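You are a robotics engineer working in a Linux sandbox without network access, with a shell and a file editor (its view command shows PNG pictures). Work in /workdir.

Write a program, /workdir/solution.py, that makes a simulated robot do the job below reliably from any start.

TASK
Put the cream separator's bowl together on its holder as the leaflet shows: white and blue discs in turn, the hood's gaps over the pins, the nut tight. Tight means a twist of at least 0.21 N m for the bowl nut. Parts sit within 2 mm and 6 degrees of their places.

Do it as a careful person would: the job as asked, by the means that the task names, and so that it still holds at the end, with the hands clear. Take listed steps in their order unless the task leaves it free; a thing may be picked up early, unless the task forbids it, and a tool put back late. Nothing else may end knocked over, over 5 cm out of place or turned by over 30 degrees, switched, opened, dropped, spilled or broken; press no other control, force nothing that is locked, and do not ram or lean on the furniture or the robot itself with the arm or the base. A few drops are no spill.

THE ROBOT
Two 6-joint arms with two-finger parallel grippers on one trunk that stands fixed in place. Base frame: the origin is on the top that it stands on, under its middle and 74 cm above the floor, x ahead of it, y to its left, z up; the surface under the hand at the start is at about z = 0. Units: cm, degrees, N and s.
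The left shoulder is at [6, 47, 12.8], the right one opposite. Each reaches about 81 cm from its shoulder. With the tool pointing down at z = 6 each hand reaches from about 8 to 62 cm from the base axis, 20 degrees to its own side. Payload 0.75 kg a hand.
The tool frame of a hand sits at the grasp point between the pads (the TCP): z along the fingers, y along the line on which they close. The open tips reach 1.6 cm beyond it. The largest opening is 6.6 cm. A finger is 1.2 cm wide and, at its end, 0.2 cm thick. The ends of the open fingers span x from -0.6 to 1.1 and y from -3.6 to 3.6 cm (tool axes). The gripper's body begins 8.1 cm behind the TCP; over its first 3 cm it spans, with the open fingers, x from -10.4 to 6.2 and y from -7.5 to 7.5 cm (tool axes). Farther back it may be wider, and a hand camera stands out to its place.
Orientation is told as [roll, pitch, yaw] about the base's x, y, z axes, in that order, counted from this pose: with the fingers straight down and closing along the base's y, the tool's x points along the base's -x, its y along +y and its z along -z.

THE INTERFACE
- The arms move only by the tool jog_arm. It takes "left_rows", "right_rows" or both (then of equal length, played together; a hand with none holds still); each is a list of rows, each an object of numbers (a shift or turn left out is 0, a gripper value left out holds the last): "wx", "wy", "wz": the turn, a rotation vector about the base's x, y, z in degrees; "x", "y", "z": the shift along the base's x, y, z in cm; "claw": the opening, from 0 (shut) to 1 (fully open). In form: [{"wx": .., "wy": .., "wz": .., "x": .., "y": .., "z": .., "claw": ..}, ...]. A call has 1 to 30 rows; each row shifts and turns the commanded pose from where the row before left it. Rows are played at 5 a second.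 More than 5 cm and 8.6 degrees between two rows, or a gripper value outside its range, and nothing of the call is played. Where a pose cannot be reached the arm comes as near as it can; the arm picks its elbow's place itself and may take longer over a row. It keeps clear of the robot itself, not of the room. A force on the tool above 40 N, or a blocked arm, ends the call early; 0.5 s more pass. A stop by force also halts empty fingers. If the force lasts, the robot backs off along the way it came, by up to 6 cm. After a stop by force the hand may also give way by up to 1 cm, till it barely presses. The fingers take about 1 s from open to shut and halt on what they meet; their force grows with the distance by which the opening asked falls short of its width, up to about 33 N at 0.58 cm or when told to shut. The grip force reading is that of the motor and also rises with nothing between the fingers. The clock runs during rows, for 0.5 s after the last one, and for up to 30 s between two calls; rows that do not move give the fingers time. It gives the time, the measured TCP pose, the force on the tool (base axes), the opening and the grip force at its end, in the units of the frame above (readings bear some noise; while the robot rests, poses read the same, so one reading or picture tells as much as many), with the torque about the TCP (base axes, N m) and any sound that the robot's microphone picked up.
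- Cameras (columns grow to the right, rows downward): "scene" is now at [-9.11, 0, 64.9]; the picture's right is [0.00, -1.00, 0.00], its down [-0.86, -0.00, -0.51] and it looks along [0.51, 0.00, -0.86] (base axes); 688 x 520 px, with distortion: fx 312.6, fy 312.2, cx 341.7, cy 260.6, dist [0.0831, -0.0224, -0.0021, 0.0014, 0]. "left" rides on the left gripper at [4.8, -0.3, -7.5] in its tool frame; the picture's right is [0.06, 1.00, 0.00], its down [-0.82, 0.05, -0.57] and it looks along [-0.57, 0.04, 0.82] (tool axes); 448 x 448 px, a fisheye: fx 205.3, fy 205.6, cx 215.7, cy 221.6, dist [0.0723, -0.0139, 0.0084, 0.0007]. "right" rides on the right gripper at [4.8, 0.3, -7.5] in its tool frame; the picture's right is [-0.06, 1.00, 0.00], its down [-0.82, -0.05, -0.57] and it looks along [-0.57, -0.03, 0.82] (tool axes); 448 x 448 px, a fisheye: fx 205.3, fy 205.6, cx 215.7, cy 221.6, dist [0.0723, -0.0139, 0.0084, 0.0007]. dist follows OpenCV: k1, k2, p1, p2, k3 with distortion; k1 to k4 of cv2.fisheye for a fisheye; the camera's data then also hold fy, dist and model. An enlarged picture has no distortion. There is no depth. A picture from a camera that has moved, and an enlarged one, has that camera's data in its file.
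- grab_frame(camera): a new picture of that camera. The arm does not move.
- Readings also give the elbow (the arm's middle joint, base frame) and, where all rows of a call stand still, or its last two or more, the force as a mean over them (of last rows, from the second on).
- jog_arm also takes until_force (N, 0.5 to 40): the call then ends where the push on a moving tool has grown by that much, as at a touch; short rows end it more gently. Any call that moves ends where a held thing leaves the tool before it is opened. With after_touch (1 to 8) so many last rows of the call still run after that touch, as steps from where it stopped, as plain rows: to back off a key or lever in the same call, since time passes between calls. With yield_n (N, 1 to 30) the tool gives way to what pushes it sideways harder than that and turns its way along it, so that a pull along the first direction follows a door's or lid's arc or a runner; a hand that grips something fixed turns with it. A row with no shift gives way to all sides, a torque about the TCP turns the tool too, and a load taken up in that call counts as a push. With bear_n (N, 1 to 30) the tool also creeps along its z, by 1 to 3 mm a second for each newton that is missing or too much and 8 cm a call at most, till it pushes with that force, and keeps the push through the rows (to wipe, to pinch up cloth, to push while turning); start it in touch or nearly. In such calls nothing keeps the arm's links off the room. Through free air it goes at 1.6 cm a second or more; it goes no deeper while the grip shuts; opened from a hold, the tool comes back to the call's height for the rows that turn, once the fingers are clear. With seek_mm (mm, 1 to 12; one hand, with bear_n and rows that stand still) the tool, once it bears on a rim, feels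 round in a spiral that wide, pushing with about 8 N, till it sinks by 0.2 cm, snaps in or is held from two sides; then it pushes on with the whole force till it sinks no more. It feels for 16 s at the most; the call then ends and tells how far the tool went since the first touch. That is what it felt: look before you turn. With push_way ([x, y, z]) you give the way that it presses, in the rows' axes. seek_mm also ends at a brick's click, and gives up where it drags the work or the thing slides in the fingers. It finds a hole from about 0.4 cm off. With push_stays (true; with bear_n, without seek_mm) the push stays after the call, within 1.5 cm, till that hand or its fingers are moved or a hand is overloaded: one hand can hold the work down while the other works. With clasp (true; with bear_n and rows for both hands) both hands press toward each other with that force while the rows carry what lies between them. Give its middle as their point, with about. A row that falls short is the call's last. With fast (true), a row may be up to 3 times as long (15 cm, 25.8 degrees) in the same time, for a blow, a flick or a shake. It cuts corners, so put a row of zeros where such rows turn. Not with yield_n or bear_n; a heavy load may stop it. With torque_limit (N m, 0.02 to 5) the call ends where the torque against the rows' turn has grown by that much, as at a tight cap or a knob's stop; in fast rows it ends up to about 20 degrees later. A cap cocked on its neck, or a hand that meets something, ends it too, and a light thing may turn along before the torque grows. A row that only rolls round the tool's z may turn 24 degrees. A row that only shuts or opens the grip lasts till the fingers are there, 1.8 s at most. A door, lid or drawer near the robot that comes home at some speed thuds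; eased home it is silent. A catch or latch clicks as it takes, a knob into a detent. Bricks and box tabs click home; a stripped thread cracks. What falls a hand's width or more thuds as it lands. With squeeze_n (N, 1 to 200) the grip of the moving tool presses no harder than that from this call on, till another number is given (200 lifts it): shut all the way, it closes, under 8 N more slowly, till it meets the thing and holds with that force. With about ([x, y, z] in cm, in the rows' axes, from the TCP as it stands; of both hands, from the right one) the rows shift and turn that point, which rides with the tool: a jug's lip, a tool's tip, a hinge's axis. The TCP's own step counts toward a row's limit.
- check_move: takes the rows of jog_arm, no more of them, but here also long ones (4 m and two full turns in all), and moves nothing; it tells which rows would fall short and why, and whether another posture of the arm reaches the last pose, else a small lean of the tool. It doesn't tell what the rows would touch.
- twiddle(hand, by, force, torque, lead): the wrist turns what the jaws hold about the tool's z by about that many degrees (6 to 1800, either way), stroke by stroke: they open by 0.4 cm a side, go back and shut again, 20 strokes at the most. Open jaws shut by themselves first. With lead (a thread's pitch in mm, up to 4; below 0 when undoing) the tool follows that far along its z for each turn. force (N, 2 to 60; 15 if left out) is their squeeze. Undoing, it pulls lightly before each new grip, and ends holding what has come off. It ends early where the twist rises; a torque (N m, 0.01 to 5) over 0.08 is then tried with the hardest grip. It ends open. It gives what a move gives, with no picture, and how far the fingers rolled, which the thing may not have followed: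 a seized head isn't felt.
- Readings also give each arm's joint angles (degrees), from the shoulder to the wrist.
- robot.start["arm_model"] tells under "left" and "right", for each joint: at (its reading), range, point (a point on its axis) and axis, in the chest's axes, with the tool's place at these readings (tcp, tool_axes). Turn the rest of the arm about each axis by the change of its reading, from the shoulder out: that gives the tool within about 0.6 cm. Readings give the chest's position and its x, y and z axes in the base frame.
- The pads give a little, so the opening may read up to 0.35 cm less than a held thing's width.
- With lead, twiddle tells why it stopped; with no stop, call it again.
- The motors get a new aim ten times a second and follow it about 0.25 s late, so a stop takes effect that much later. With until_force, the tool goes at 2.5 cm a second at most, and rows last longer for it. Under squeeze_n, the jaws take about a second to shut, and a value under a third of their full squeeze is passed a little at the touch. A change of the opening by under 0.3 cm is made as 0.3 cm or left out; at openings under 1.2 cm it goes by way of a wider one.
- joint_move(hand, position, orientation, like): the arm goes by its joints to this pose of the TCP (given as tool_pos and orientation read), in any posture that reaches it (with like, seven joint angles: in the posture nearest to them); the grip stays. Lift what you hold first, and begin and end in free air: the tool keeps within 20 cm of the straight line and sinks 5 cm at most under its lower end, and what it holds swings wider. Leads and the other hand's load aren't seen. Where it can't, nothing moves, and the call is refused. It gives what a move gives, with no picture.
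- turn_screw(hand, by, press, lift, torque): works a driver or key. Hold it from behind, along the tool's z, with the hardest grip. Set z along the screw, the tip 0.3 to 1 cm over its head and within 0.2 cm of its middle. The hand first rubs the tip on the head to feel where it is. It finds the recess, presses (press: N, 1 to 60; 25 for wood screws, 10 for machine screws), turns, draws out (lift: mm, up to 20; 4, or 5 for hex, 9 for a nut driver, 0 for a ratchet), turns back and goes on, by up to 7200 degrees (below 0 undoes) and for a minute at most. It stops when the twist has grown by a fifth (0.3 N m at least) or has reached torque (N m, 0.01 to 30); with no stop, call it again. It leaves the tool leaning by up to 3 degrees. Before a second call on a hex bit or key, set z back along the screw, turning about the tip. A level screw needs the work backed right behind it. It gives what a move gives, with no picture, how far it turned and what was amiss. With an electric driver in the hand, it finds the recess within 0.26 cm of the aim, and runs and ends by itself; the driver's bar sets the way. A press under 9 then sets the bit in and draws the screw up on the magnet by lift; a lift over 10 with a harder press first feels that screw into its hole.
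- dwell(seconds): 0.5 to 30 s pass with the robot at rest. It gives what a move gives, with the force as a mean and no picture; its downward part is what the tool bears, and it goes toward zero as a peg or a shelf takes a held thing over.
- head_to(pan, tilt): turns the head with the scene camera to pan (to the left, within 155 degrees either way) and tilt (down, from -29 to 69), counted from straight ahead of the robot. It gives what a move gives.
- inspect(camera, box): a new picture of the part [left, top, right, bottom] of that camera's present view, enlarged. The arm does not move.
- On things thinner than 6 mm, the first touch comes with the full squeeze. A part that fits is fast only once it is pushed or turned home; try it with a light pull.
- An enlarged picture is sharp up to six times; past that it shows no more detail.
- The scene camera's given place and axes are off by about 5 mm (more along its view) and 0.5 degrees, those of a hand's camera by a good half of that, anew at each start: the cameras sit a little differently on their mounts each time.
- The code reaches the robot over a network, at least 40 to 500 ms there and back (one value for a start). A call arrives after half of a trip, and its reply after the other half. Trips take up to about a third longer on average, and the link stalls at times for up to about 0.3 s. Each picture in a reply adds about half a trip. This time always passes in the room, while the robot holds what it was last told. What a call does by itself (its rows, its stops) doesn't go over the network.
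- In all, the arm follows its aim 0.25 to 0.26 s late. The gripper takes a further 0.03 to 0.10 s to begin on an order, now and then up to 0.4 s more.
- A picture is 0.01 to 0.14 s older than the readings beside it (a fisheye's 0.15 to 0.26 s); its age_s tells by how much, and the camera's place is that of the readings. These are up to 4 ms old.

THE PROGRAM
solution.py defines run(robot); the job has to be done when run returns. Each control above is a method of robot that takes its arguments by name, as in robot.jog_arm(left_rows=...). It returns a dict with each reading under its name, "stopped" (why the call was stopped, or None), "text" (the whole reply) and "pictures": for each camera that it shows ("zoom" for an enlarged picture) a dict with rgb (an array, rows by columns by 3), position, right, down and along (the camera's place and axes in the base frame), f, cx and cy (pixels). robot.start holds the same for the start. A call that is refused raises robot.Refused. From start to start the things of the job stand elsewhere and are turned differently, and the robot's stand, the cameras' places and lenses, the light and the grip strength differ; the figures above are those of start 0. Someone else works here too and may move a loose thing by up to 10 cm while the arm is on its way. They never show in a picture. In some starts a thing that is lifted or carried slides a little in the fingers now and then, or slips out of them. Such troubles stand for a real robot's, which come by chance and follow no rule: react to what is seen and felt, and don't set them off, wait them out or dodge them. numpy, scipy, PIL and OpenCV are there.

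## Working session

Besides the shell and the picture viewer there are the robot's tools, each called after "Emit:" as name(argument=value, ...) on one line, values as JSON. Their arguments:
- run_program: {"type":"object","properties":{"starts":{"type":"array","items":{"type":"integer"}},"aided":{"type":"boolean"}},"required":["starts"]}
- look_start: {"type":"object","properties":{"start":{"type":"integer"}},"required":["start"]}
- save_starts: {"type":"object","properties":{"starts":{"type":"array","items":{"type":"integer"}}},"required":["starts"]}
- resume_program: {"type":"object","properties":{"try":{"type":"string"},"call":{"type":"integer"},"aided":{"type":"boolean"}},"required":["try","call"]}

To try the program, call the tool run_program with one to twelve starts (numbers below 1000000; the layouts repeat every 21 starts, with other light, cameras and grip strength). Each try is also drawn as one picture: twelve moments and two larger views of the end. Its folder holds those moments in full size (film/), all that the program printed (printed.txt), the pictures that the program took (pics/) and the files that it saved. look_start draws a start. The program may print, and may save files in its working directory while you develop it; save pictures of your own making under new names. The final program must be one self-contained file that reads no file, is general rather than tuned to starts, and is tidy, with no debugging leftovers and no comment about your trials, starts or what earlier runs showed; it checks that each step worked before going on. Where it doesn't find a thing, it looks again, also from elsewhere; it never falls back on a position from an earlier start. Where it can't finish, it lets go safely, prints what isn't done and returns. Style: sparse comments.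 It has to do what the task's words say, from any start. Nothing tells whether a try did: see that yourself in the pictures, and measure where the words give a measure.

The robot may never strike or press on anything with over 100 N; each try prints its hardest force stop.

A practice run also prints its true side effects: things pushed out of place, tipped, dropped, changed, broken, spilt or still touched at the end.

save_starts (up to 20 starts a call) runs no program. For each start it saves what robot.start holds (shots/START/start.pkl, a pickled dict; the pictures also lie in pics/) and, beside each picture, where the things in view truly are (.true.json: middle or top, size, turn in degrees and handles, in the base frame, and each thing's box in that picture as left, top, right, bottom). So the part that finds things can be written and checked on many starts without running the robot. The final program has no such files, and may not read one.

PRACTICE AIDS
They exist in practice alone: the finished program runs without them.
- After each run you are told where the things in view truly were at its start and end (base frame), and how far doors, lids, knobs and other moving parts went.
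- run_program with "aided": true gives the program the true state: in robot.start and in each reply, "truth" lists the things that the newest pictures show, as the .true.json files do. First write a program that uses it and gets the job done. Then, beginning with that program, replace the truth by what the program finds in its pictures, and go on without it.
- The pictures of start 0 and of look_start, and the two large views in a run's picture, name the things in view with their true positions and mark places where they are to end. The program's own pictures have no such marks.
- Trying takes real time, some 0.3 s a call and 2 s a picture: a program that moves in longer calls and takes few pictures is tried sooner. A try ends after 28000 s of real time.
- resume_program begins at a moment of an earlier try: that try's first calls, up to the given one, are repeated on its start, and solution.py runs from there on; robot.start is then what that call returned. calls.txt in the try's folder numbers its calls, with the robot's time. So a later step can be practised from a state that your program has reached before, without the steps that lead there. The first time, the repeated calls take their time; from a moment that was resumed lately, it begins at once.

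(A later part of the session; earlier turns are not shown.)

View /workdir/pics/sheet0.png

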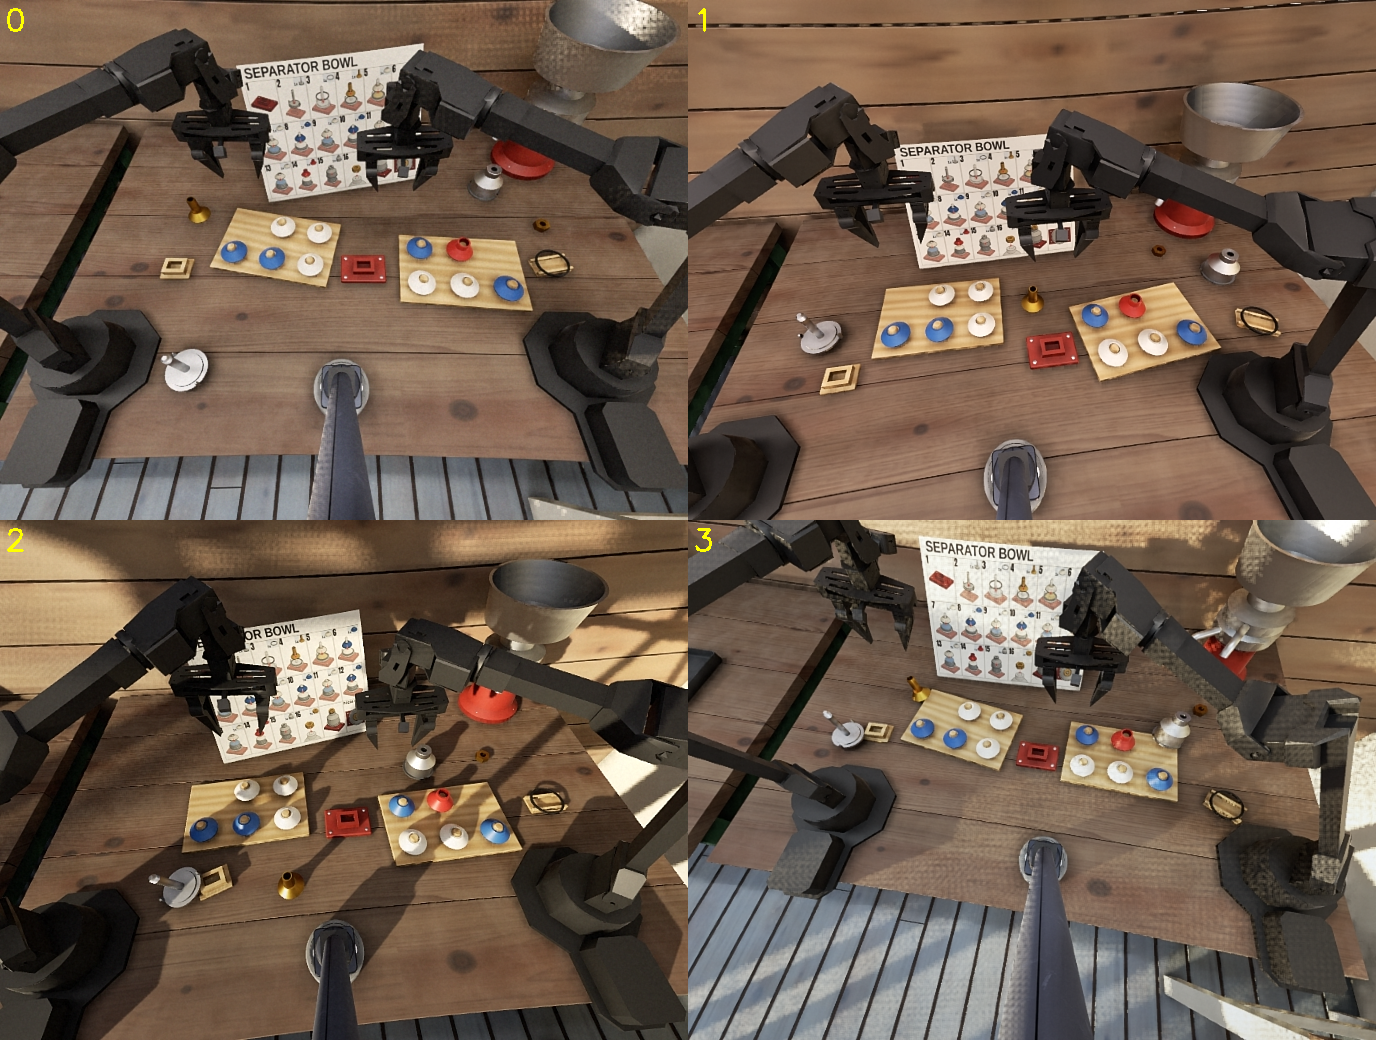

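View /workdir/pics/sheet1.png

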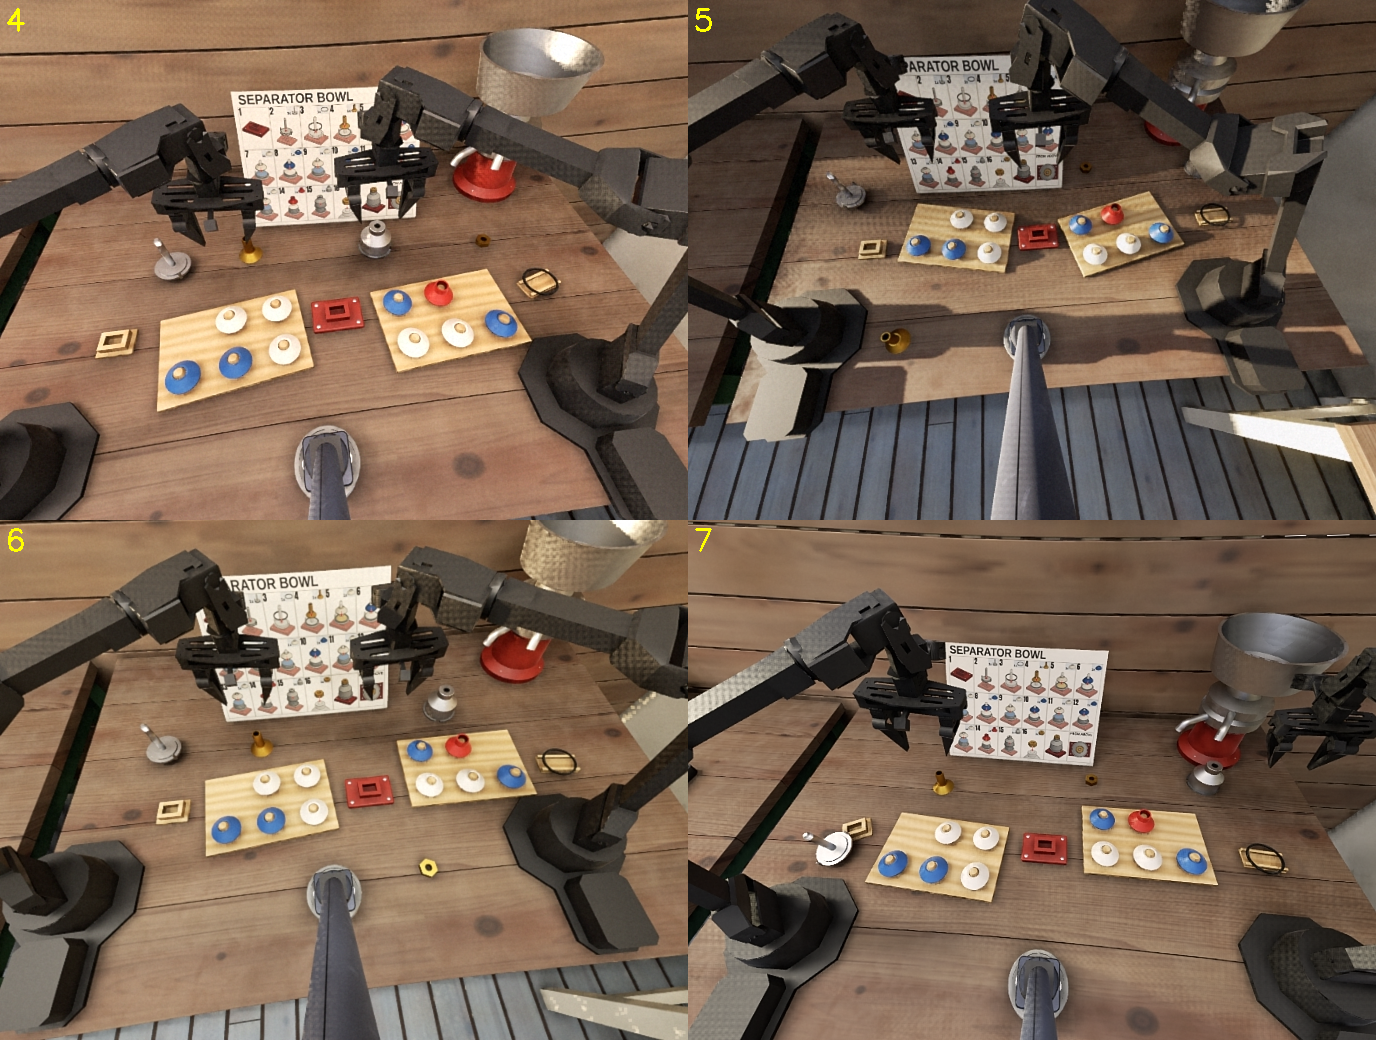

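View /workdir/pics/sheet2.png

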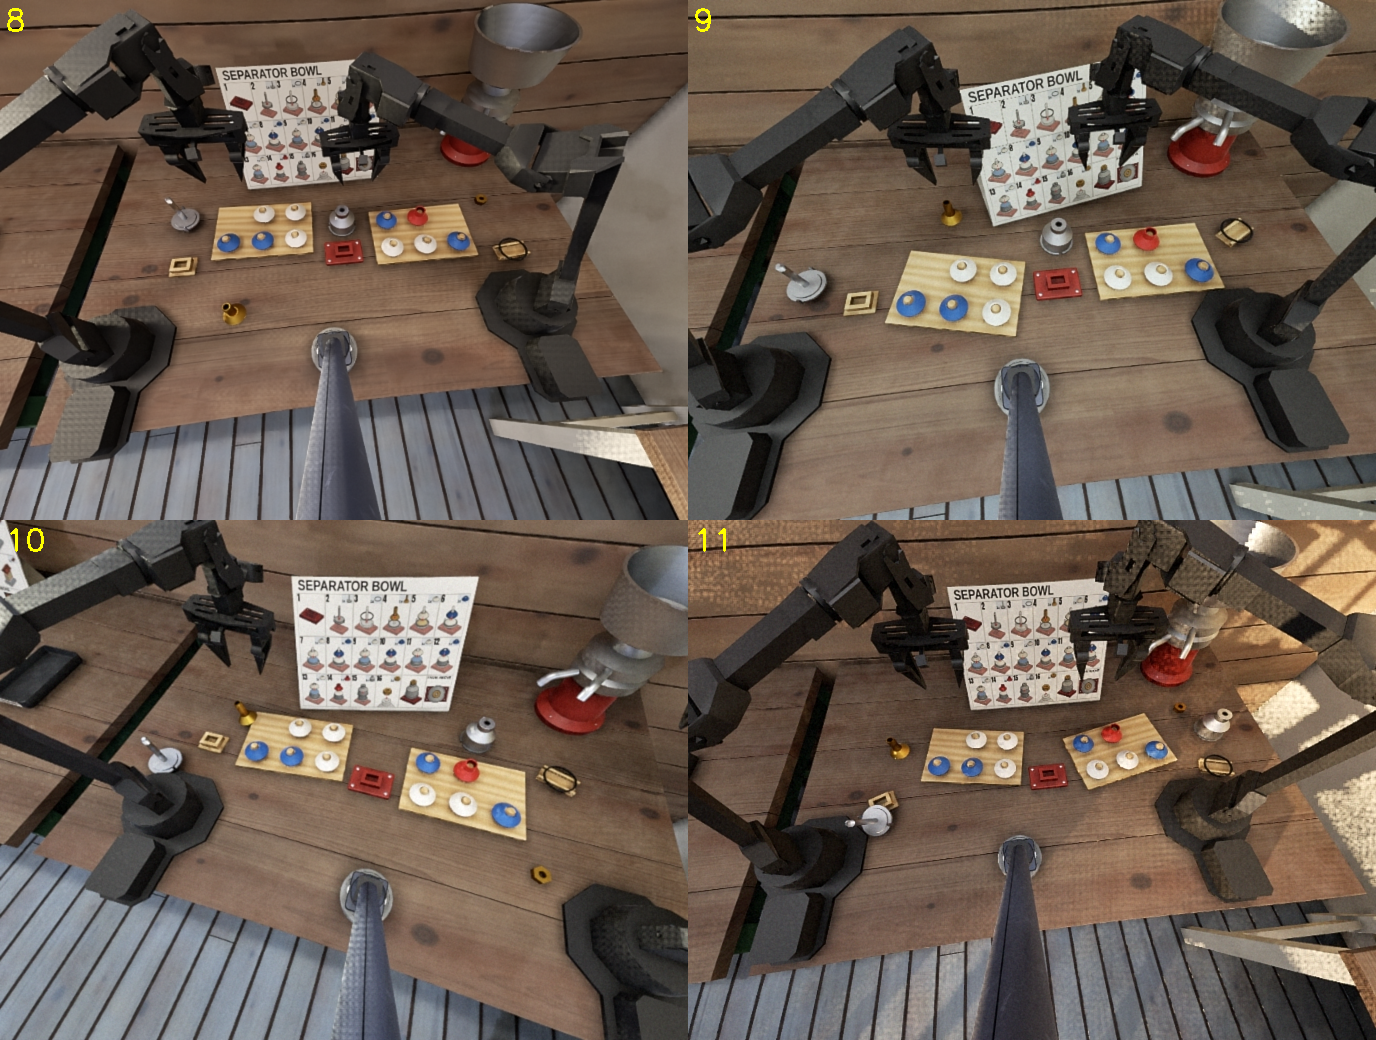

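```bash
cd /workdir; cat > solution.py <<'E'
import numpy as np, cv2, pickle
def save(name, p):
    cv2.imwrite(name+'.png', p['rgb'][...,::-1])
def run(robot):
    print([a for a in dir(robot) if not a.startswith('_')])
    print(robot.start.get('truth'))
    r = robot.jog_arm(left_rows=[{'y':3,'z':1}]*8, right_rows=[{'y':-3,'z':1}]*8)
    print(r['text']); print(r.keys(), r['pictures'].keys())
    r = robot.grab_frame(camera='scene')
    print(r['text']); print(r.keys(), r['pictures'].keys())
    for i,b in enumerate([[235,40,335,140],[325,40,425,140],[245,110,345,210],[325,110,425,210],[235,40,430,205],[330,240,396,296],[150,335,220,405],[175,185,225,235],[455,155,515,215],[520,205,580,290],[150,245,205,290],[400,225,480,305]]):
        r = robot.inspect(camera='scene', box=b)
        p = r['pictures']['zoom']
        print(r['t'], {k:(v.shape if k=='rgb' else v) for k,v in p.items()})
    print(r.get('truth'))
E
```

```text
(no output)
```

Emit:
run_program(starts=[0], aided=true)

```text
start 0: the program crashed; ended at 3 s after 3 calls; force stops 0; side effects: none; picture: runs/003_start0/film.png
truly, at the start (base frame, cm): bowl base middle [3.8, 29.4, 5.3], turned 47.0 degrees; sealing ring middle [27.7, -47.7, 1.5], turned -79.0 degrees; distributor cone middle [42.8, 36.9, 2.9], turned -19.0 degrees; white disc middle [26.8, 7.3, 3.0], turned -101.0 degrees; blue disc middle [21.0, -36.2, 3.0], turned -94.0 degrees; white disc middle [35.8, 5.5, 3.0], turned -101.0 degrees; blue disc middle [28.5, 16.3, 3.0], turned -101.0 degrees; white disc middle [21.6, -27.0, 3.0], turned -94.0 degrees; blue disc middle [31.4, -18.4, 3.0], turned -94.0 degrees; white disc middle [22.3, -17.8, 3.0], turned -94.0 degrees; blue disc middle [30.2, 25.3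, 3.0], turned -101.0 degrees; white disc middle [37.5, 14.6, 3.0], turned -101.0 degrees; red top disc middle [30.8, -27.6, 3.7], turned -94.0 degrees; bowl hood middle [51.7, -38.2, 3.6], turned 53.0 degrees; bowl nut middle [39.0, -49.3, 0.7], turned 87.0 degrees; drying board middle [33.0, 15.4, 2.3], turned -101.0 degrees
truly, at the end (base frame, cm): bowl base middle [3.8, 29.4, 5.3], turned 47.0 degrees; sealing ring middle [27.7, -47.7, 1.5], turned -79.0 degrees; distributor cone middle [42.8, 36.9, 2.9], turned -19.0 degrees; white disc middle [26.8, 7.3, 3.0], turned -101.0 degrees; blue disc middle [21.0, -36.2, 3.0], turned -94.0 degrees; white disc middle [35.8, 5.5, 3.0], turned -101.0 degrees; blue disc middle [28.5, 16.3, 3.0], turned -101.0 degrees; white disc middle [21.6, -27.0, 3.0], turned -94.0 degrees; blue disc middle [31.4, -18.4, 3.0], turned -94.0 degrees; white disc middle [22.3, -17.8, 3.0], turned -94.0 degrees; blue disc middle [30.2, 25.3, 3.0], turned -101.0 degrees; white disc middle [37.5, 14.6, 3.0], turned -101.0 degrees; red top disc middle [30.8, -27.6, 3.7], turned -94.0 degrees; bowl hood middle [51.7, -38.2, 3.6], turned 53.0 degrees; bowl nut middle [39.0, -49.3, 0.7], turned 87.0 degrees; bowl rest middle [26.5, 38.0, 1.0], turned -90.0 degrees
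]}, {'name': 'white disc', 'centre': [37.5, 14.6, 3.0], 'size': [6.0, 6.0, 2.0], 'yaw': -101.0, 'tilt': 0, 'foot_top_z': [2.0, 4.0]}, {'name': 'red top disc', 'centre': [30.8, -27.6, 3.7], 'size': [6.0, 6.0, 3.4], 'yaw': -94.0, 'tilt': 0, 'foot_top_z': [2.0, 5.4]}, {'name': 'bowl hood', 'centre': [51.7, -38.2, 3.6], 'size': [8.0, 7.9, 7.2], 'yaw': 53.0, 'tilt': 0, 'foot_top_z': [0.0, 7.2]}, {'name': 'bowl nut', 'centre': [39.0, -49.3, 0.7], 'size': [3.0, 3.5, 1.3], 'yaw': 87.0, 'tilt': 0, 'foot_top_z': [0.0, 1.3]}, {'name': 'drying board', 'centre': [33.0, 15.4, 2.3], 'size': [27.6, 18.0, 4.5], 'yaw': -101.0, 'tilt': 0, 'foot_top_z': [0.0, 4.5]}]
t: 2.3
left_tool_pos: [36.41, 43.98, 29.12]
left_orientation: [0.1, 1.9, -0.1]
left_wrist_force: [0.3, -1.2, -3.7]
left_wrist_torque: [-0.05, -0.09, 0.08]
left_opening: 6.6
left_finger_force: 0.1
left_joint angles: [5.6, -7.8, 0.0, 86.8, 0.1, 103.0, 5.5]
left_elbow: [7.79, 46.78, 43.3]
right_tool_pos: [33.81, -34.51, 29.65]
right_orientation: [-0.3, 0.8, 0.3]
right_wrist_force: [5.4, 2.7, 3.6]
right_wrist_torque: [0.02, -0.06, -0.05]
right_opening: 6.6
right_finger_force: 0.0
right_joint angles: [24.2, -8.5, 0.0, 86.5, 0.0, 102.9, 23.8]
right_elbow: [7.3, -46.39, 43.41]
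left joints allow a turn about the tool's z of: [180.0, -170.0]
right joints allow a turn about the tool's z of: [150.0, -190.0]
chest position: [0.02, 0.0, 12.79]
chest axes: [[1.0, 0.0, 0.0], [0.0, 1.0, 0.0], [0.0, 0.0, 1.0]]
head pan, tilt: [0.0, 59.6]
dict_keys(['stopped', 'text', 't', 'left_tool_pos', 'left_orientation', 'left_wrist_force', 'left_wrist_torque', 'left_opening', 'left_finger_force', 'left_joint angles', 'left_elbow', 'right_tool_pos', 'right_orientation', 'right_wrist_force', 'right_wrist_torque', 'right_opening', 'right_finger_force', 'right_joint angles', 'right_elbow', "left joints allow a turn about the tool's z of", "right joints allow a turn about the tool's z of", 'chest position', 'chest axes', 'head pan, tilt', 'truth', 'pictures']) dict_keys([])
taken
dict_keys(['stopped', 'text', 'taken', 'truth', 'pictures']) dict_keys(['scene'])
Traceback (most recent call last):
  File "solution.py", line 14, in run
    print(r['t'], {k:(v.shape if k=='rgb' else v) for k,v in p.items()})
          ~^^^^^
KeyError: 't'
```

```bash
cd /workdir; sed -i "s/print(r\['t'\], /print(r['text'], /" solution.py; sed -i "/truth/d" solution.py; ls runs/003_start0 runs/003_start0/*; cat runs/003_start0/calls.txt; head -c 600 runs/003_start0/printed.txt
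```

```text
runs/003_start0/calls.txt
runs/003_start0/film.png
runs/003_start0/printed.txt
runs/003_start0/solution.py

runs/003_start0:
calls.txt
film
film.png
pics
printed.txt
solution.py

runs/003_start0/film:
00_0s.png
01_0s.png
02_0s.png
03_3s.png
04_3s.png
05_3s.png
06_3s.png
07_3s.png
08_3s.png
09_3s.png
10_3s.png
11_3s.png

runs/003_start0/pics:
000_left.json
000_left.png
000_right.json
000_right.png
000_scene.json
000_scene.png
002_scene.json
002_scene.png
003_zoom.json
003_zoom.png
1 2.3 s jog_arm
2 2.6 s grab_frame
3 3.0 s inspect
['Refused', 'start']
[{'name': 'bowl base', 'centre': [3.8, 29.4, 5.3], 'size': [8.2, 7.6, 10.6], 'yaw': 47.0, 'tilt': 0, 'foot_top_z': [0.0, 10.6]}, {'name': 'sealing ring', 'centre': [27.7, -47.7, 1.5], 'size': [7.1, 7.1, 0.4], 'yaw': -79.0, 'tilt': 0, 'foot_top_z': [1.3, 1.7]}, {'name': 'distributor cone', 'centre': [42.8, 36.9, 2.9], 'size': [5.5, 5.5, 5.7], 'yaw': -19.0, 'tilt': 0, 'foot_top_z': [0.0, 5.7]}, {'name': 'white disc', 'centre': [26.8, 7.3, 3.0], 'size': [6.0, 6.0, 2.0], 'yaw': -101.0, 'tilt': 0, 'foot_top_z': [2.0, 4.0]}, {'name': 'blue disc', 'centre': [21.0, -36.2, 3.0], 's
```

Emit:
run_program(starts=[0], aided=true)

```text
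start 0: the program ran to its end; ended at 8 s after 14 calls; force stops 0; side effects: none; picture: runs/004_start0/film.png
truly, at the start (base frame, cm): bowl base middle [3.8, 29.4, 5.3], turned 47.0 degrees; sealing ring middle [27.7, -47.7, 1.5], turned -79.0 degrees; distributor cone middle [42.8, 36.9, 2.9], turned -19.0 degrees; white disc middle [26.8, 7.3, 3.0], turned -101.0 degrees; blue disc middle [21.0, -36.2, 3.0], turned -94.0 degrees; white disc middle [35.8, 5.5, 3.0], turned -101.0 degrees; blue disc middle [28.5, 16.3, 3.0], turned -101.0 degrees; white disc middle [21.6, -27.0, 3.0], turned -94.0 degrees; blue disc middle [31.4, -18.4, 3.0], turned -94.0 degrees; white disc middle [22.3, -17.8, 3.0], turned -94.0 degrees; blue disc middle [30.2, 25.3, 3.0], turned -101.0 degrees; white disc middle [37.5, 14.6, 3.0], turned -101.0 degrees; red top disc middle [30.8, -27.6, 3.7], turned -94.0 degrees; bowl hood middle [51.7, -38.2, 3.6], turned 53.0 degrees; bowl nut middle [39.0, -49.3, 0.7], turned 87.0 degrees; drying board middle [33.0, 15.4, 2.3], turned -101.0 degrees
truly, at the end (base frame, cm): bowl base middle [3.8, 29.4, 5.3], turned 47.0 degrees; sealing ring middle [27.7, -47.7, 1.5], turned -79.0 degrees; distributor cone middle [42.8, 36.9, 2.9], turned -19.0 degrees; white disc middle [26.8, 7.3, 3.0], turned -101.0 degrees; blue disc middle [21.0, -36.2, 3.0], turned -94.0 degrees; white disc middle [35.8, 5.5, 3.0], turned -101.0 degrees; blue disc middle [28.5, 16.3, 3.0], turned -101.0 degrees; white disc middle [21.6, -27.0, 3.0], turned -94.0 degrees; blue disc middle [31.4, -18.4, 3.0], turned -94.0 degrees; white disc middle [22.3, -17.8, 3.0], turned -94.0 degrees; blue disc middle [30.2, 25.3, 3.0], turned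 -101.0 degrees; white disc middle [37.5, 14.6, 3.0], turned -101.0 degrees; red top disc middle [30.8, -27.6, 3.7], turned -94.0 degrees; bowl hood middle [51.7, -38.2, 3.6], turned 53.0 degrees; bowl nut middle [39.0, -49.3, 0.7], turned 87.0 degrees; drying board middle [26.2, -27.3, 2.3], turned -94.0 degrees
tion': array([-9.11,  0.  , 64.9 ]), 'right': array([ 7.e-04, -1.e+00,  0.e+00]), 'down': array([-8.623e-01, -6.000e-04, -5.064e-01]), 'along': array([ 5.064e-01,  3.000e-04, -8.623e-01]), 'f': 1021.8, 'cx': 373.8, 'cy': 695.5, 'age_s': 0.03, 'rgb': (516, 688, 3)}
9.21 times; it has an f, cx and cy of its own {'position': array([-9.11,  0.  , 64.9 ]), 'right': array([ 7.e-04, -1.e+00,  0.e+00]), 'down': array([-8.623e-01, -6.000e-04, -5.064e-01]), 'along': array([ 5.064e-01,  3.000e-04, -8.623e-01]), 'f': 2877.7, 'cx': 148.6, 'cy': 189.5, 'age_s': 0.038, 'rgb': (516, 688, 3)}
7.51 times; it has an f, cx and cy of its own {'position': array([-9.11,  0.  , 64.9 ]), 'right': array([ 7.e-04, -1.e+00,  0.e+00]), 'down': array([-8.623e-01, -6.000e-04, -5.064e-01]), 'along': array([ 5.064e-01,  3.000e-04, -8.623e-01]), 'f': 2346.2, 'cx': 1491.5, 'cy': -546.3, 'age_s': 0.024, 'rgb': (516, 688, 3)}
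10.41 times; it has an f, cx and cy of its own {'position': array([-9.11,  0.  , 64.9 ]), 'right': array([ 7.e-04, -1.e+00,  0.e+00]), 'down': array([-8.623e-01, -6.000e-04, -5.064e-01]), 'along': array([ 5.064e-01,  3.000e-04, -8.623e-01]), 'f': 3255.4, 'cx': 1794.4, 'cy': 775.5, 'age_s': 0.033, 'rgb': (516, 688, 3)}
8.72 times; it has an f, cx and cy of its own {'position': array([-9.11,  0.  , 64.9 ]), 'right': array([ 7.e-04, -1.e+00,  0.e+00]), 'down': array([-8.623e-01, -6.000e-04, -5.064e-01]), 'along': array([ 5.064e-01,  3.000e-04, -8.623e-01]), 'f': 2727.0, 'cx': -876.5, 'cy': 902.3, 'age_s': 0.051, 'rgb': (516, 688, 3)}
6.22 times; it has an f, cx and cy of its own {'position': array([-9.11,  0.  , 64.9 ]), 'right': array([ 7.e-04, -1.e+00,  0.e+00]), 'down': array([-8.623e-01, -6.000e-04, -5.064e-01]), 'along': array([ 5.064e-01,  3.000e-04, -8.623e-01]), 'f': 1945.4, 'cx': -907.6, 'cy': 335.7, 'age_s': 0.047, 'rgb': (516, 688, 3)}
11.61 times; it has an f, cx and cy of its own {'position': array([-9.11,  0.  , 64.9 ]), 'right': array([ 7.e-04, -1.e+00,  0.e+00]), 'down': array([-8.623e-01, -6.000e-04, -5.064e-01]), 'along': array([ 5.064e-01,  3.000e-04, -8.623e-01]), 'f': 3629.7, 'cx': 2213.8, 'cy': 177.0, 'age_s': 0.032, 'rgb': (516, 688, 3)}
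6.47 times; it has an f, cx and cy of its own {'position': array([-9.11,  0.  , 64.9 ]), 'right': array([ 7.e-04, -1.e+00,  0.e+00]), 'down': array([-8.623e-01, -6.000e-04, -5.064e-01]), 'along': array([ 5.064e-01,  3.000e-04, -8.623e-01]), 'f': 2022.8, 'cx': -283.8, 'cy': 229.3, 'age_s': 0.038, 'rgb': (516, 688, 3)}
```

```bash
cd /workdir; cat > mont.py <<'E'
import sys, cv2, numpy as np
def mont(files, out, cols=2, w=None, label=True):
    ims=[]
    for f in files:
        im=cv2.imread(f) if isinstance(f,str) else f
        if w: im=cv2.resize(im,(w,int(im.shape[0]*w/im.shape[1])),interpolation=cv2.INTER_AREA if w<im.shape[1] else cv2.INTER_CUBIC)
        if label and isinstance(f,str): 
            im=im.copy(); cv2.putText(im,f.split('/')[-1][:-4],(3,14),0,0.5,(0,255,255),1)
        ims.append(im)
    H=max(i.shape[0] for i in ims); W=max(i.shape[1] for i in ims)
    rows=(len(ims)+cols-1)//cols
    o=np.zeros((rows*H,cols*W,3),np.uint8)
    for k,i in enumerate(ims):
        o[k//cols*H:k//cols*H+i.shape[0],k%cols*W:k%cols*W+i.shape[1]]=i
    cv2.imwrite(out,o)
if __name__=='__main__':
    mont(sys.argv[4:],sys.argv[1],int(sys.argv[2]),int(sys.argv[3]) or None)
E
P=runs/004_start0/pics; python3 mont.py pics/a.png 2 0 $P/00[3-6]_zoom.png; python3 mont.py pics/b.png 3 500 $P/00[89]_zoom.png $P/01*_zoom.png
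```

```text
(no output)
```

View /workdir/pics/a.png

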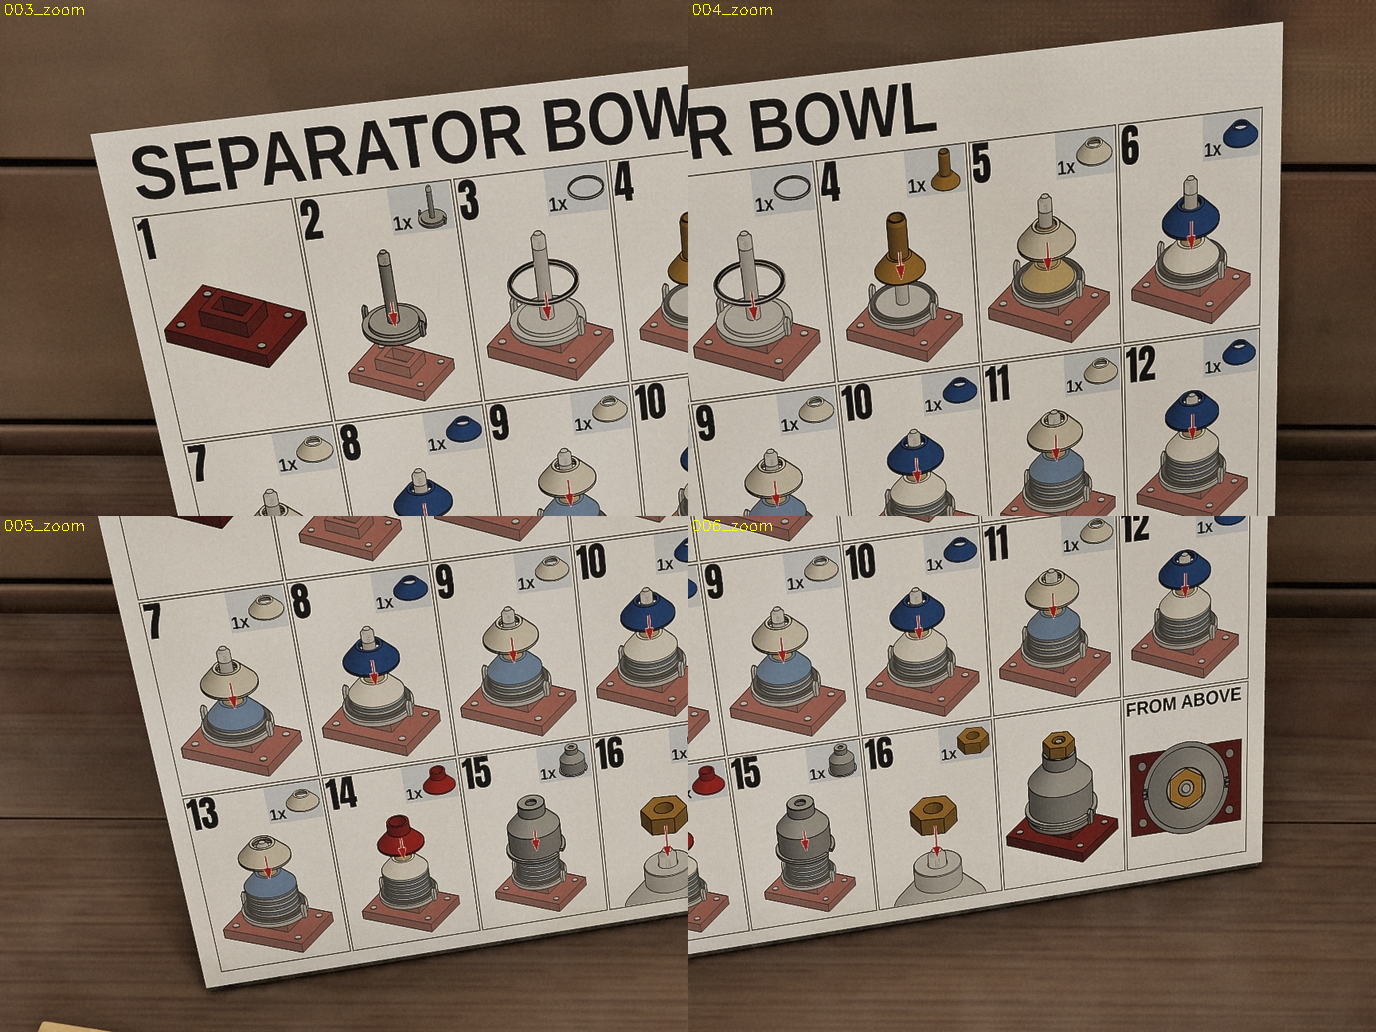

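View /workdir/pics/b.png

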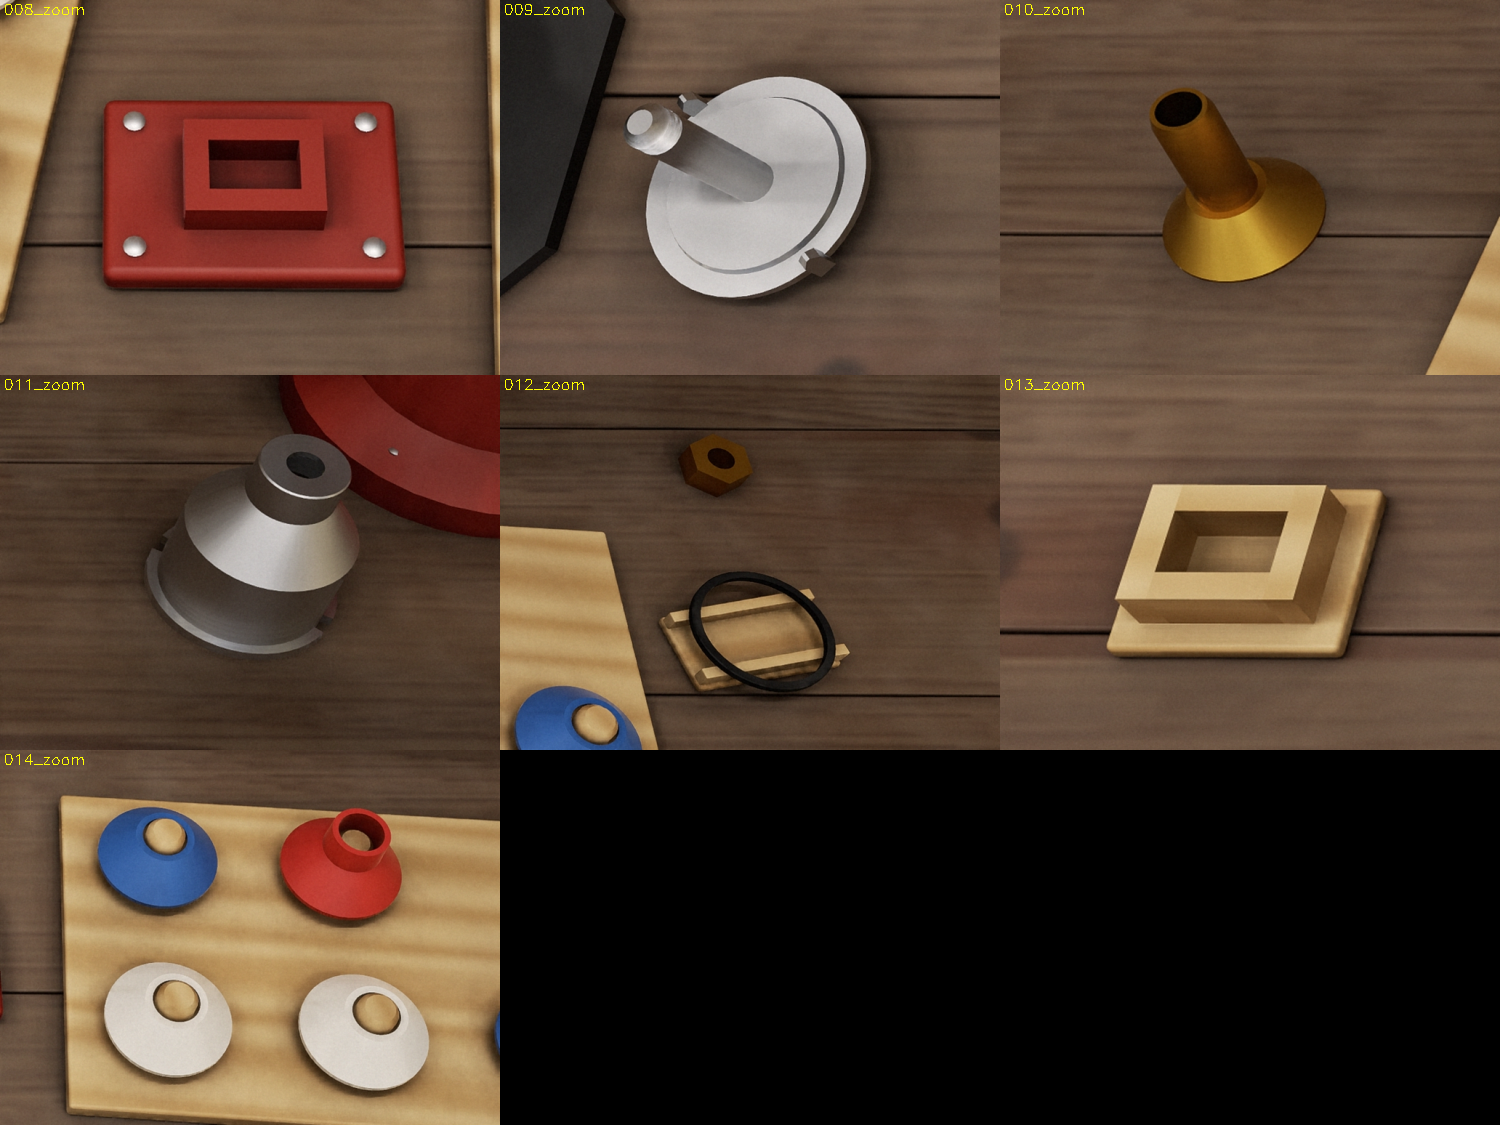

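View /workdir/runs/004_start0/film.png

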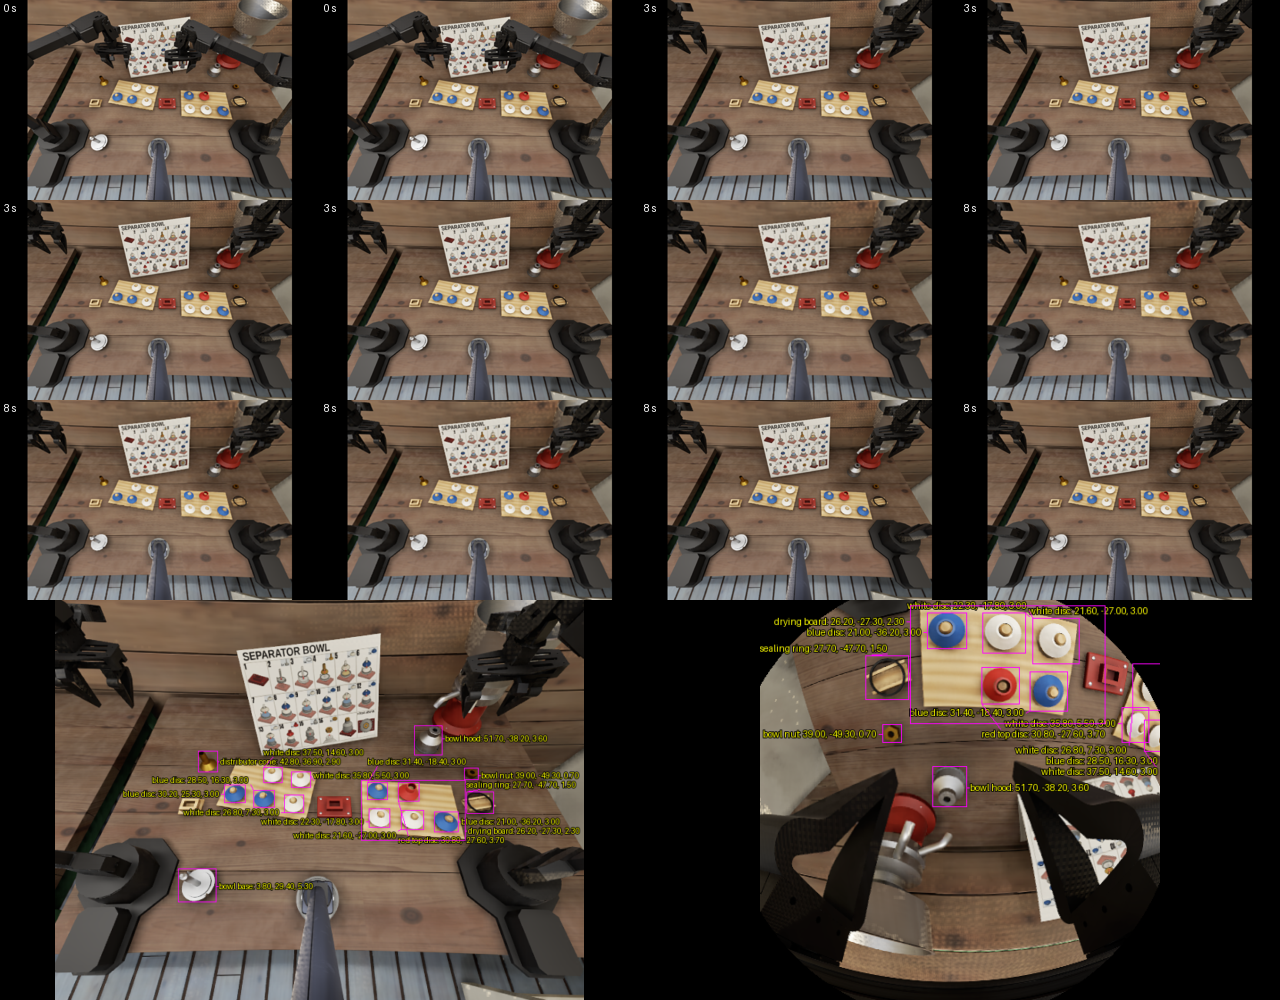

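```bash
cd /workdir; cat > solution.py <<'E'
import numpy as np, cv2, pickle, time
from scipy.spatial.transform import Rotation as Rot
R0=np.diag([-1.,1,-1])
def ori(o): return Rot.from_euler('xyz',o,degrees=True).as_matrix()@R0
def rv(R): return Rot.from_matrix(R).as_rotvec(degrees=True)
class Arm:
    def __init__(s,robot,side):
        s.robot,s.side=robot,side; s.read(robot.start)
    def read(s,r):
        s.r=r; s.p=np.array(r[s.side+'_tool_pos']); s.R=ori(r[s.side+'_orientation'])
    def rows(s,dp,dw,step=2.5,n=None):
        n=n or int(max(1,np.ceil(np.linalg.norm(dp)/step),np.ceil(np.linalg.norm(dw)/7)))
        return [dict(zip(('x','y','z','wx','wy','wz'),map(float,np.r_[dp,dw]/n)))]*n
    def jog(s,rows,**k):
        for i in range(0,len(rows),30):
            r=s.robot.jog_arm(**{s.side+'_rows':rows[i:i+30]},**k); s.read(r)
        return r
    def go(s,p,R,it=0,v=False):
        for i in range(it+1):
            r=s.jog(s.rows(p-s.p,rv(R@s.R.T)))
            if v: print('  err',np.round(s.p-p,2),np.round(rv(s.R@R.T),2),r[s.side+'_wrist_force'],r['t'],r['stopped'])
def run(robot):
    L,Rr=Arm(robot,'left'),Arm(robot,'right')
    t0=time.time()
    Rr.go(np.array([30,-30,22.]),ori([0,0,0]),6,True)
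    print('dwell'); 
    for i in range(2):
        r=robot.dwell(seconds=2); Rr.read(r); print(Rr.p,r['right_orientation'],r['right_wrist_force'])
    print('zero rows')
    for i in range(2):
        r=Rr.jog([{'x':0}]); print(Rr.p,r['right_orientation'],r['right_wrist_force'])
    for ax in 'xyz':
        print(ax)
        p0=Rr.p.copy()
        for d in [0.1]*10+[-0.1]*14+[0.1]*4:
            r=Rr.jog([{ax:d}]); print(d,np.round(Rr.p-p0,2),r['right_orientation'],r['right_wrist_force'],r['right_joint angles'])
    print('real',time.time()-t0, r['t'])
    for tgt in ([25,-10,18.],[35,-40,10.],[25,-10,18.]):
        print('to',tgt)
        Rr.go(np.array(tgt),ori([0,0,30]),6,True)
    print('real',time.time()-t0)
E
```

```text
(no output)
```

Emit:
run_program(starts=[0], aided=true)

```text
start 0: the program ran to its end; ended at 128 s after 116 calls; force stops 0; side effects: none; picture: runs/005_start0/film.png
truly, at the start (base frame, cm): bowl base middle [3.8, 29.4, 5.3], turned 47.0 degrees; sealing ring middle [27.7, -47.7, 1.5], turned -79.0 degrees; distributor cone middle [42.8, 36.9, 2.9], turned -19.0 degrees; white disc middle [26.8, 7.3, 3.0], turned -101.0 degrees; blue disc middle [21.0, -36.2, 3.0], turned -94.0 degrees; white disc middle [35.8, 5.5, 3.0], turned -101.0 degrees; blue disc middle [28.5, 16.3, 3.0], turned -101.0 degrees; white disc middle [21.6, -27.0, 3.0], turned -94.0 degrees; blue disc middle [31.4, -18.4, 3.0], turned -94.0 degrees; white disc middle [22.3, -17.8, 3.0], turned -94.0 degrees; blue disc middle [30.2, 25.3, 3.0], turned -101.0 degrees; white disc middle [37.5, 14.6, 3.0], turned -101.0 degrees; red top disc middle [30.8, -27.6, 3.7], turned -94.0 degrees; bowl hood middle [51.7, -38.2, 3.6], turned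 53.0 degrees; bowl nut middle [39.0, -49.3, 0.7], turned 87.0 degrees; drying board middle [33.0, 15.4, 2.3], turned -101.0 degrees
truly, at the end (base frame, cm): bowl base middle [3.8, 29.4, 5.3], turned 47.0 degrees; sealing ring middle [27.7, -47.7, 1.5], turned -79.0 degrees; distributor cone middle [42.8, 36.9, 2.9], turned -19.0 degrees; white disc middle [26.8, 7.3, 3.0], turned -101.0 degrees; blue disc middle [21.0, -36.2, 3.0], turned -94.0 degrees; white disc middle [35.8, 5.5, 3.0], turned -101.0 degrees; blue disc middle [28.5, 16.3, 3.0], turned -101.0 degrees; white disc middle [21.6, -27.0, 3.0], turned -94.0 degrees; blue disc middle [31.4, -18.4, 3.0], turned -94.0 degrees; white disc middle [22.3, -17.8, 3.0], turned -94.0 degrees; blue disc middle [30.2, 25.3, 3.0], turned -101.0 degrees; white disc middle [37.5, 14.6, 3.0], turned -101.0 degrees; red top disc middle [30.8, -27.6, 3.7], turned -94.0 degrees; bowl hood middle [51.7, -38.2, 3.6], turned 53.0 degrees; bowl nut middle [39.0, -49.3, 0.7], turned 87.0 degrees; drying board middle [33.0, 15.4, 2.3], turned -101.0 degrees
, 87.2, 35.3]
-0.1 [0.04 0.14 0.14] [0.6, -0.6, -0.1] [2.4, 1.4, 2.1] [35.3, -12.3, 0.0, 104.5, 0.1, 87.0, 35.3]
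-0.1 [0.06 0.16 0.13] [0.6, -0.7, -0.1] [1.7, 1.1, 2.5] [35.3, -12.3, 0.0, 104.5, 0.1, 86.9, 35.3]
-0.1 [ 0.05  0.14 -0.05] [0.6, -0.7, -0.1] [2.0, 2.0, 2.3] [35.3, -12.3, 0.0, 104.8, 0.1, 86.6, 35.3]
-0.1 [ 0.05  0.13 -0.23] [0.6, -0.7, -0.1] [2.6, 1.3, 3.2] [35.3, -12.3, 0.0, 105.1, 0.1, 86.3, 35.3]
0.1 [ 0.05  0.13 -0.24] [0.6, -0.6, -0.1] [0.8, 0.5, 0.9] [35.3, -12.3, 0.0, 105.2, 0.1, 86.3, 35.3]
0.1 [ 0.03  0.11 -0.25] [0.5, -0.6, -0.1] [0.3, 0.7, -0.7] [35.3, -12.3, 0.0, 105.2, 0.1, 86.4, 35.3]
0.1 [-0.1   0.04 -0.2 ] [0.3, -0.3, -0.1] [-3.0, -1.9, -1.7] [35.3, -12.3, 0.0, 105.2, 0.1, 86.7, 35.3]
0.1 [-0.15  0.01 -0.2 ] [0.2, -0.1, -0.1] [-2.3, -1.1, -3.6] [35.3, -12.3, 0.0, 105.1, 0.1, 87.0, 35.3]
real 110.78942131996155 100.0
to [25, -10, 18.0]
  err [ 0.15 -0.19 -0.16] [-0.1   0.17 -0.7 ] [-2.5, -5.6, -2.1] 102.7 None
  err [ 0.06  0.02 -0.01] [ 0.09  0.05 -0.1 ] [-3.0, -6.6, -3.0] 103.7 None
  err [-0.03  0.09 -0.02] [ 0.01 -0.22  0.2 ] [-3.4, -7.4, -1.9] 104.7 None
  err [-0.05  0.05 -0.01] [-0.04 -0.14  0.3 ] [-3.0, -6.9, -1.8] 105.7 None
  err [-0.05  0.07  0.  ] [-0.04 -0.14  0.4 ] [-0.4, -0.7, 0.4] 106.7 None
  err [-0.18  0.05  0.05] [-0.03  0.45  0.2 ] [-2.7, -6.9, -3.1] 107.7 None
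  err [-0.04  0.15  0.07] [0.35 0.2  0.1 ] [-1.4, -0.9, 0.0] 108.7 None
to [35, -40, 10.0]
  err [0.21 0.03 0.41] [ 0.77 -0.14 -0.4 ] [2.9, 0.4, 1.0] 112.3 None
  err [ 0.11 -0.17  0.16] [ 0.24 -0.21 -0.1 ] [0.4, -0.9, 3.5] 113.3 None
  err [ 0.01 -0.01  0.  ] [ 0.24 -0.21  0.2 ] [1.4, -0.4, 1.9] 114.3 None
  err [-0.19  0.01 -0.22] [-0.3   0.52  0.1 ] [-2.5, -1.9, 0.5] 115.3 None
  err [-0.15  0.03 -0.22] [-0.25  0.43 -0.4 ] [0.5, 0.7, -0.7] 116.3 None
  err [-0.1   0.06 -0.18] [-0.2   0.35  0.  ] [-2.3, 1.1, -2.9] 117.3 None
  err [-0.04  0.07 -0.12] [-0.15  0.26  0.1 ] [0.7, 0.6, -2.8] 118.3 None
to [25, -10, 18.0]
  err [ 0.43 -0.33  0.14] [-0.43 -1.06  0.39] [-3.8, -7.4, -3.9] 121.9 None
  err [ 0.22 -0.06  0.11] [-0.2  -0.46 -0.  ] [-2.3, -7.3, -1.5] 122.9 None
  err [ 0.06  0.18 -0.01] [ 0.22  0.01 -0.4 ] [-0.2, -1.9, 1.1] 123.9 None
  err [-0.03  0.14 -0.04] [ 0.04  0.14 -0.3 ] [2.0, 1.5, 1.6] 124.9 None
  err [-0.03  0.1  -0.18] [-0.05  0.09 -0.2 ] [2.6, 4.7, 2.7] 125.9 None
  err [-0.08  0.04 -0.15] [-0.24  0.21  0.1 ] [1.6, 3.6, 1.2] 126.9 None
  err [-0.06  0.03 -0.15] [-0.24  0.21  0.3 ] [2.0, 5.8, 0.3] 127.9 None
real 141.41894817352295
```

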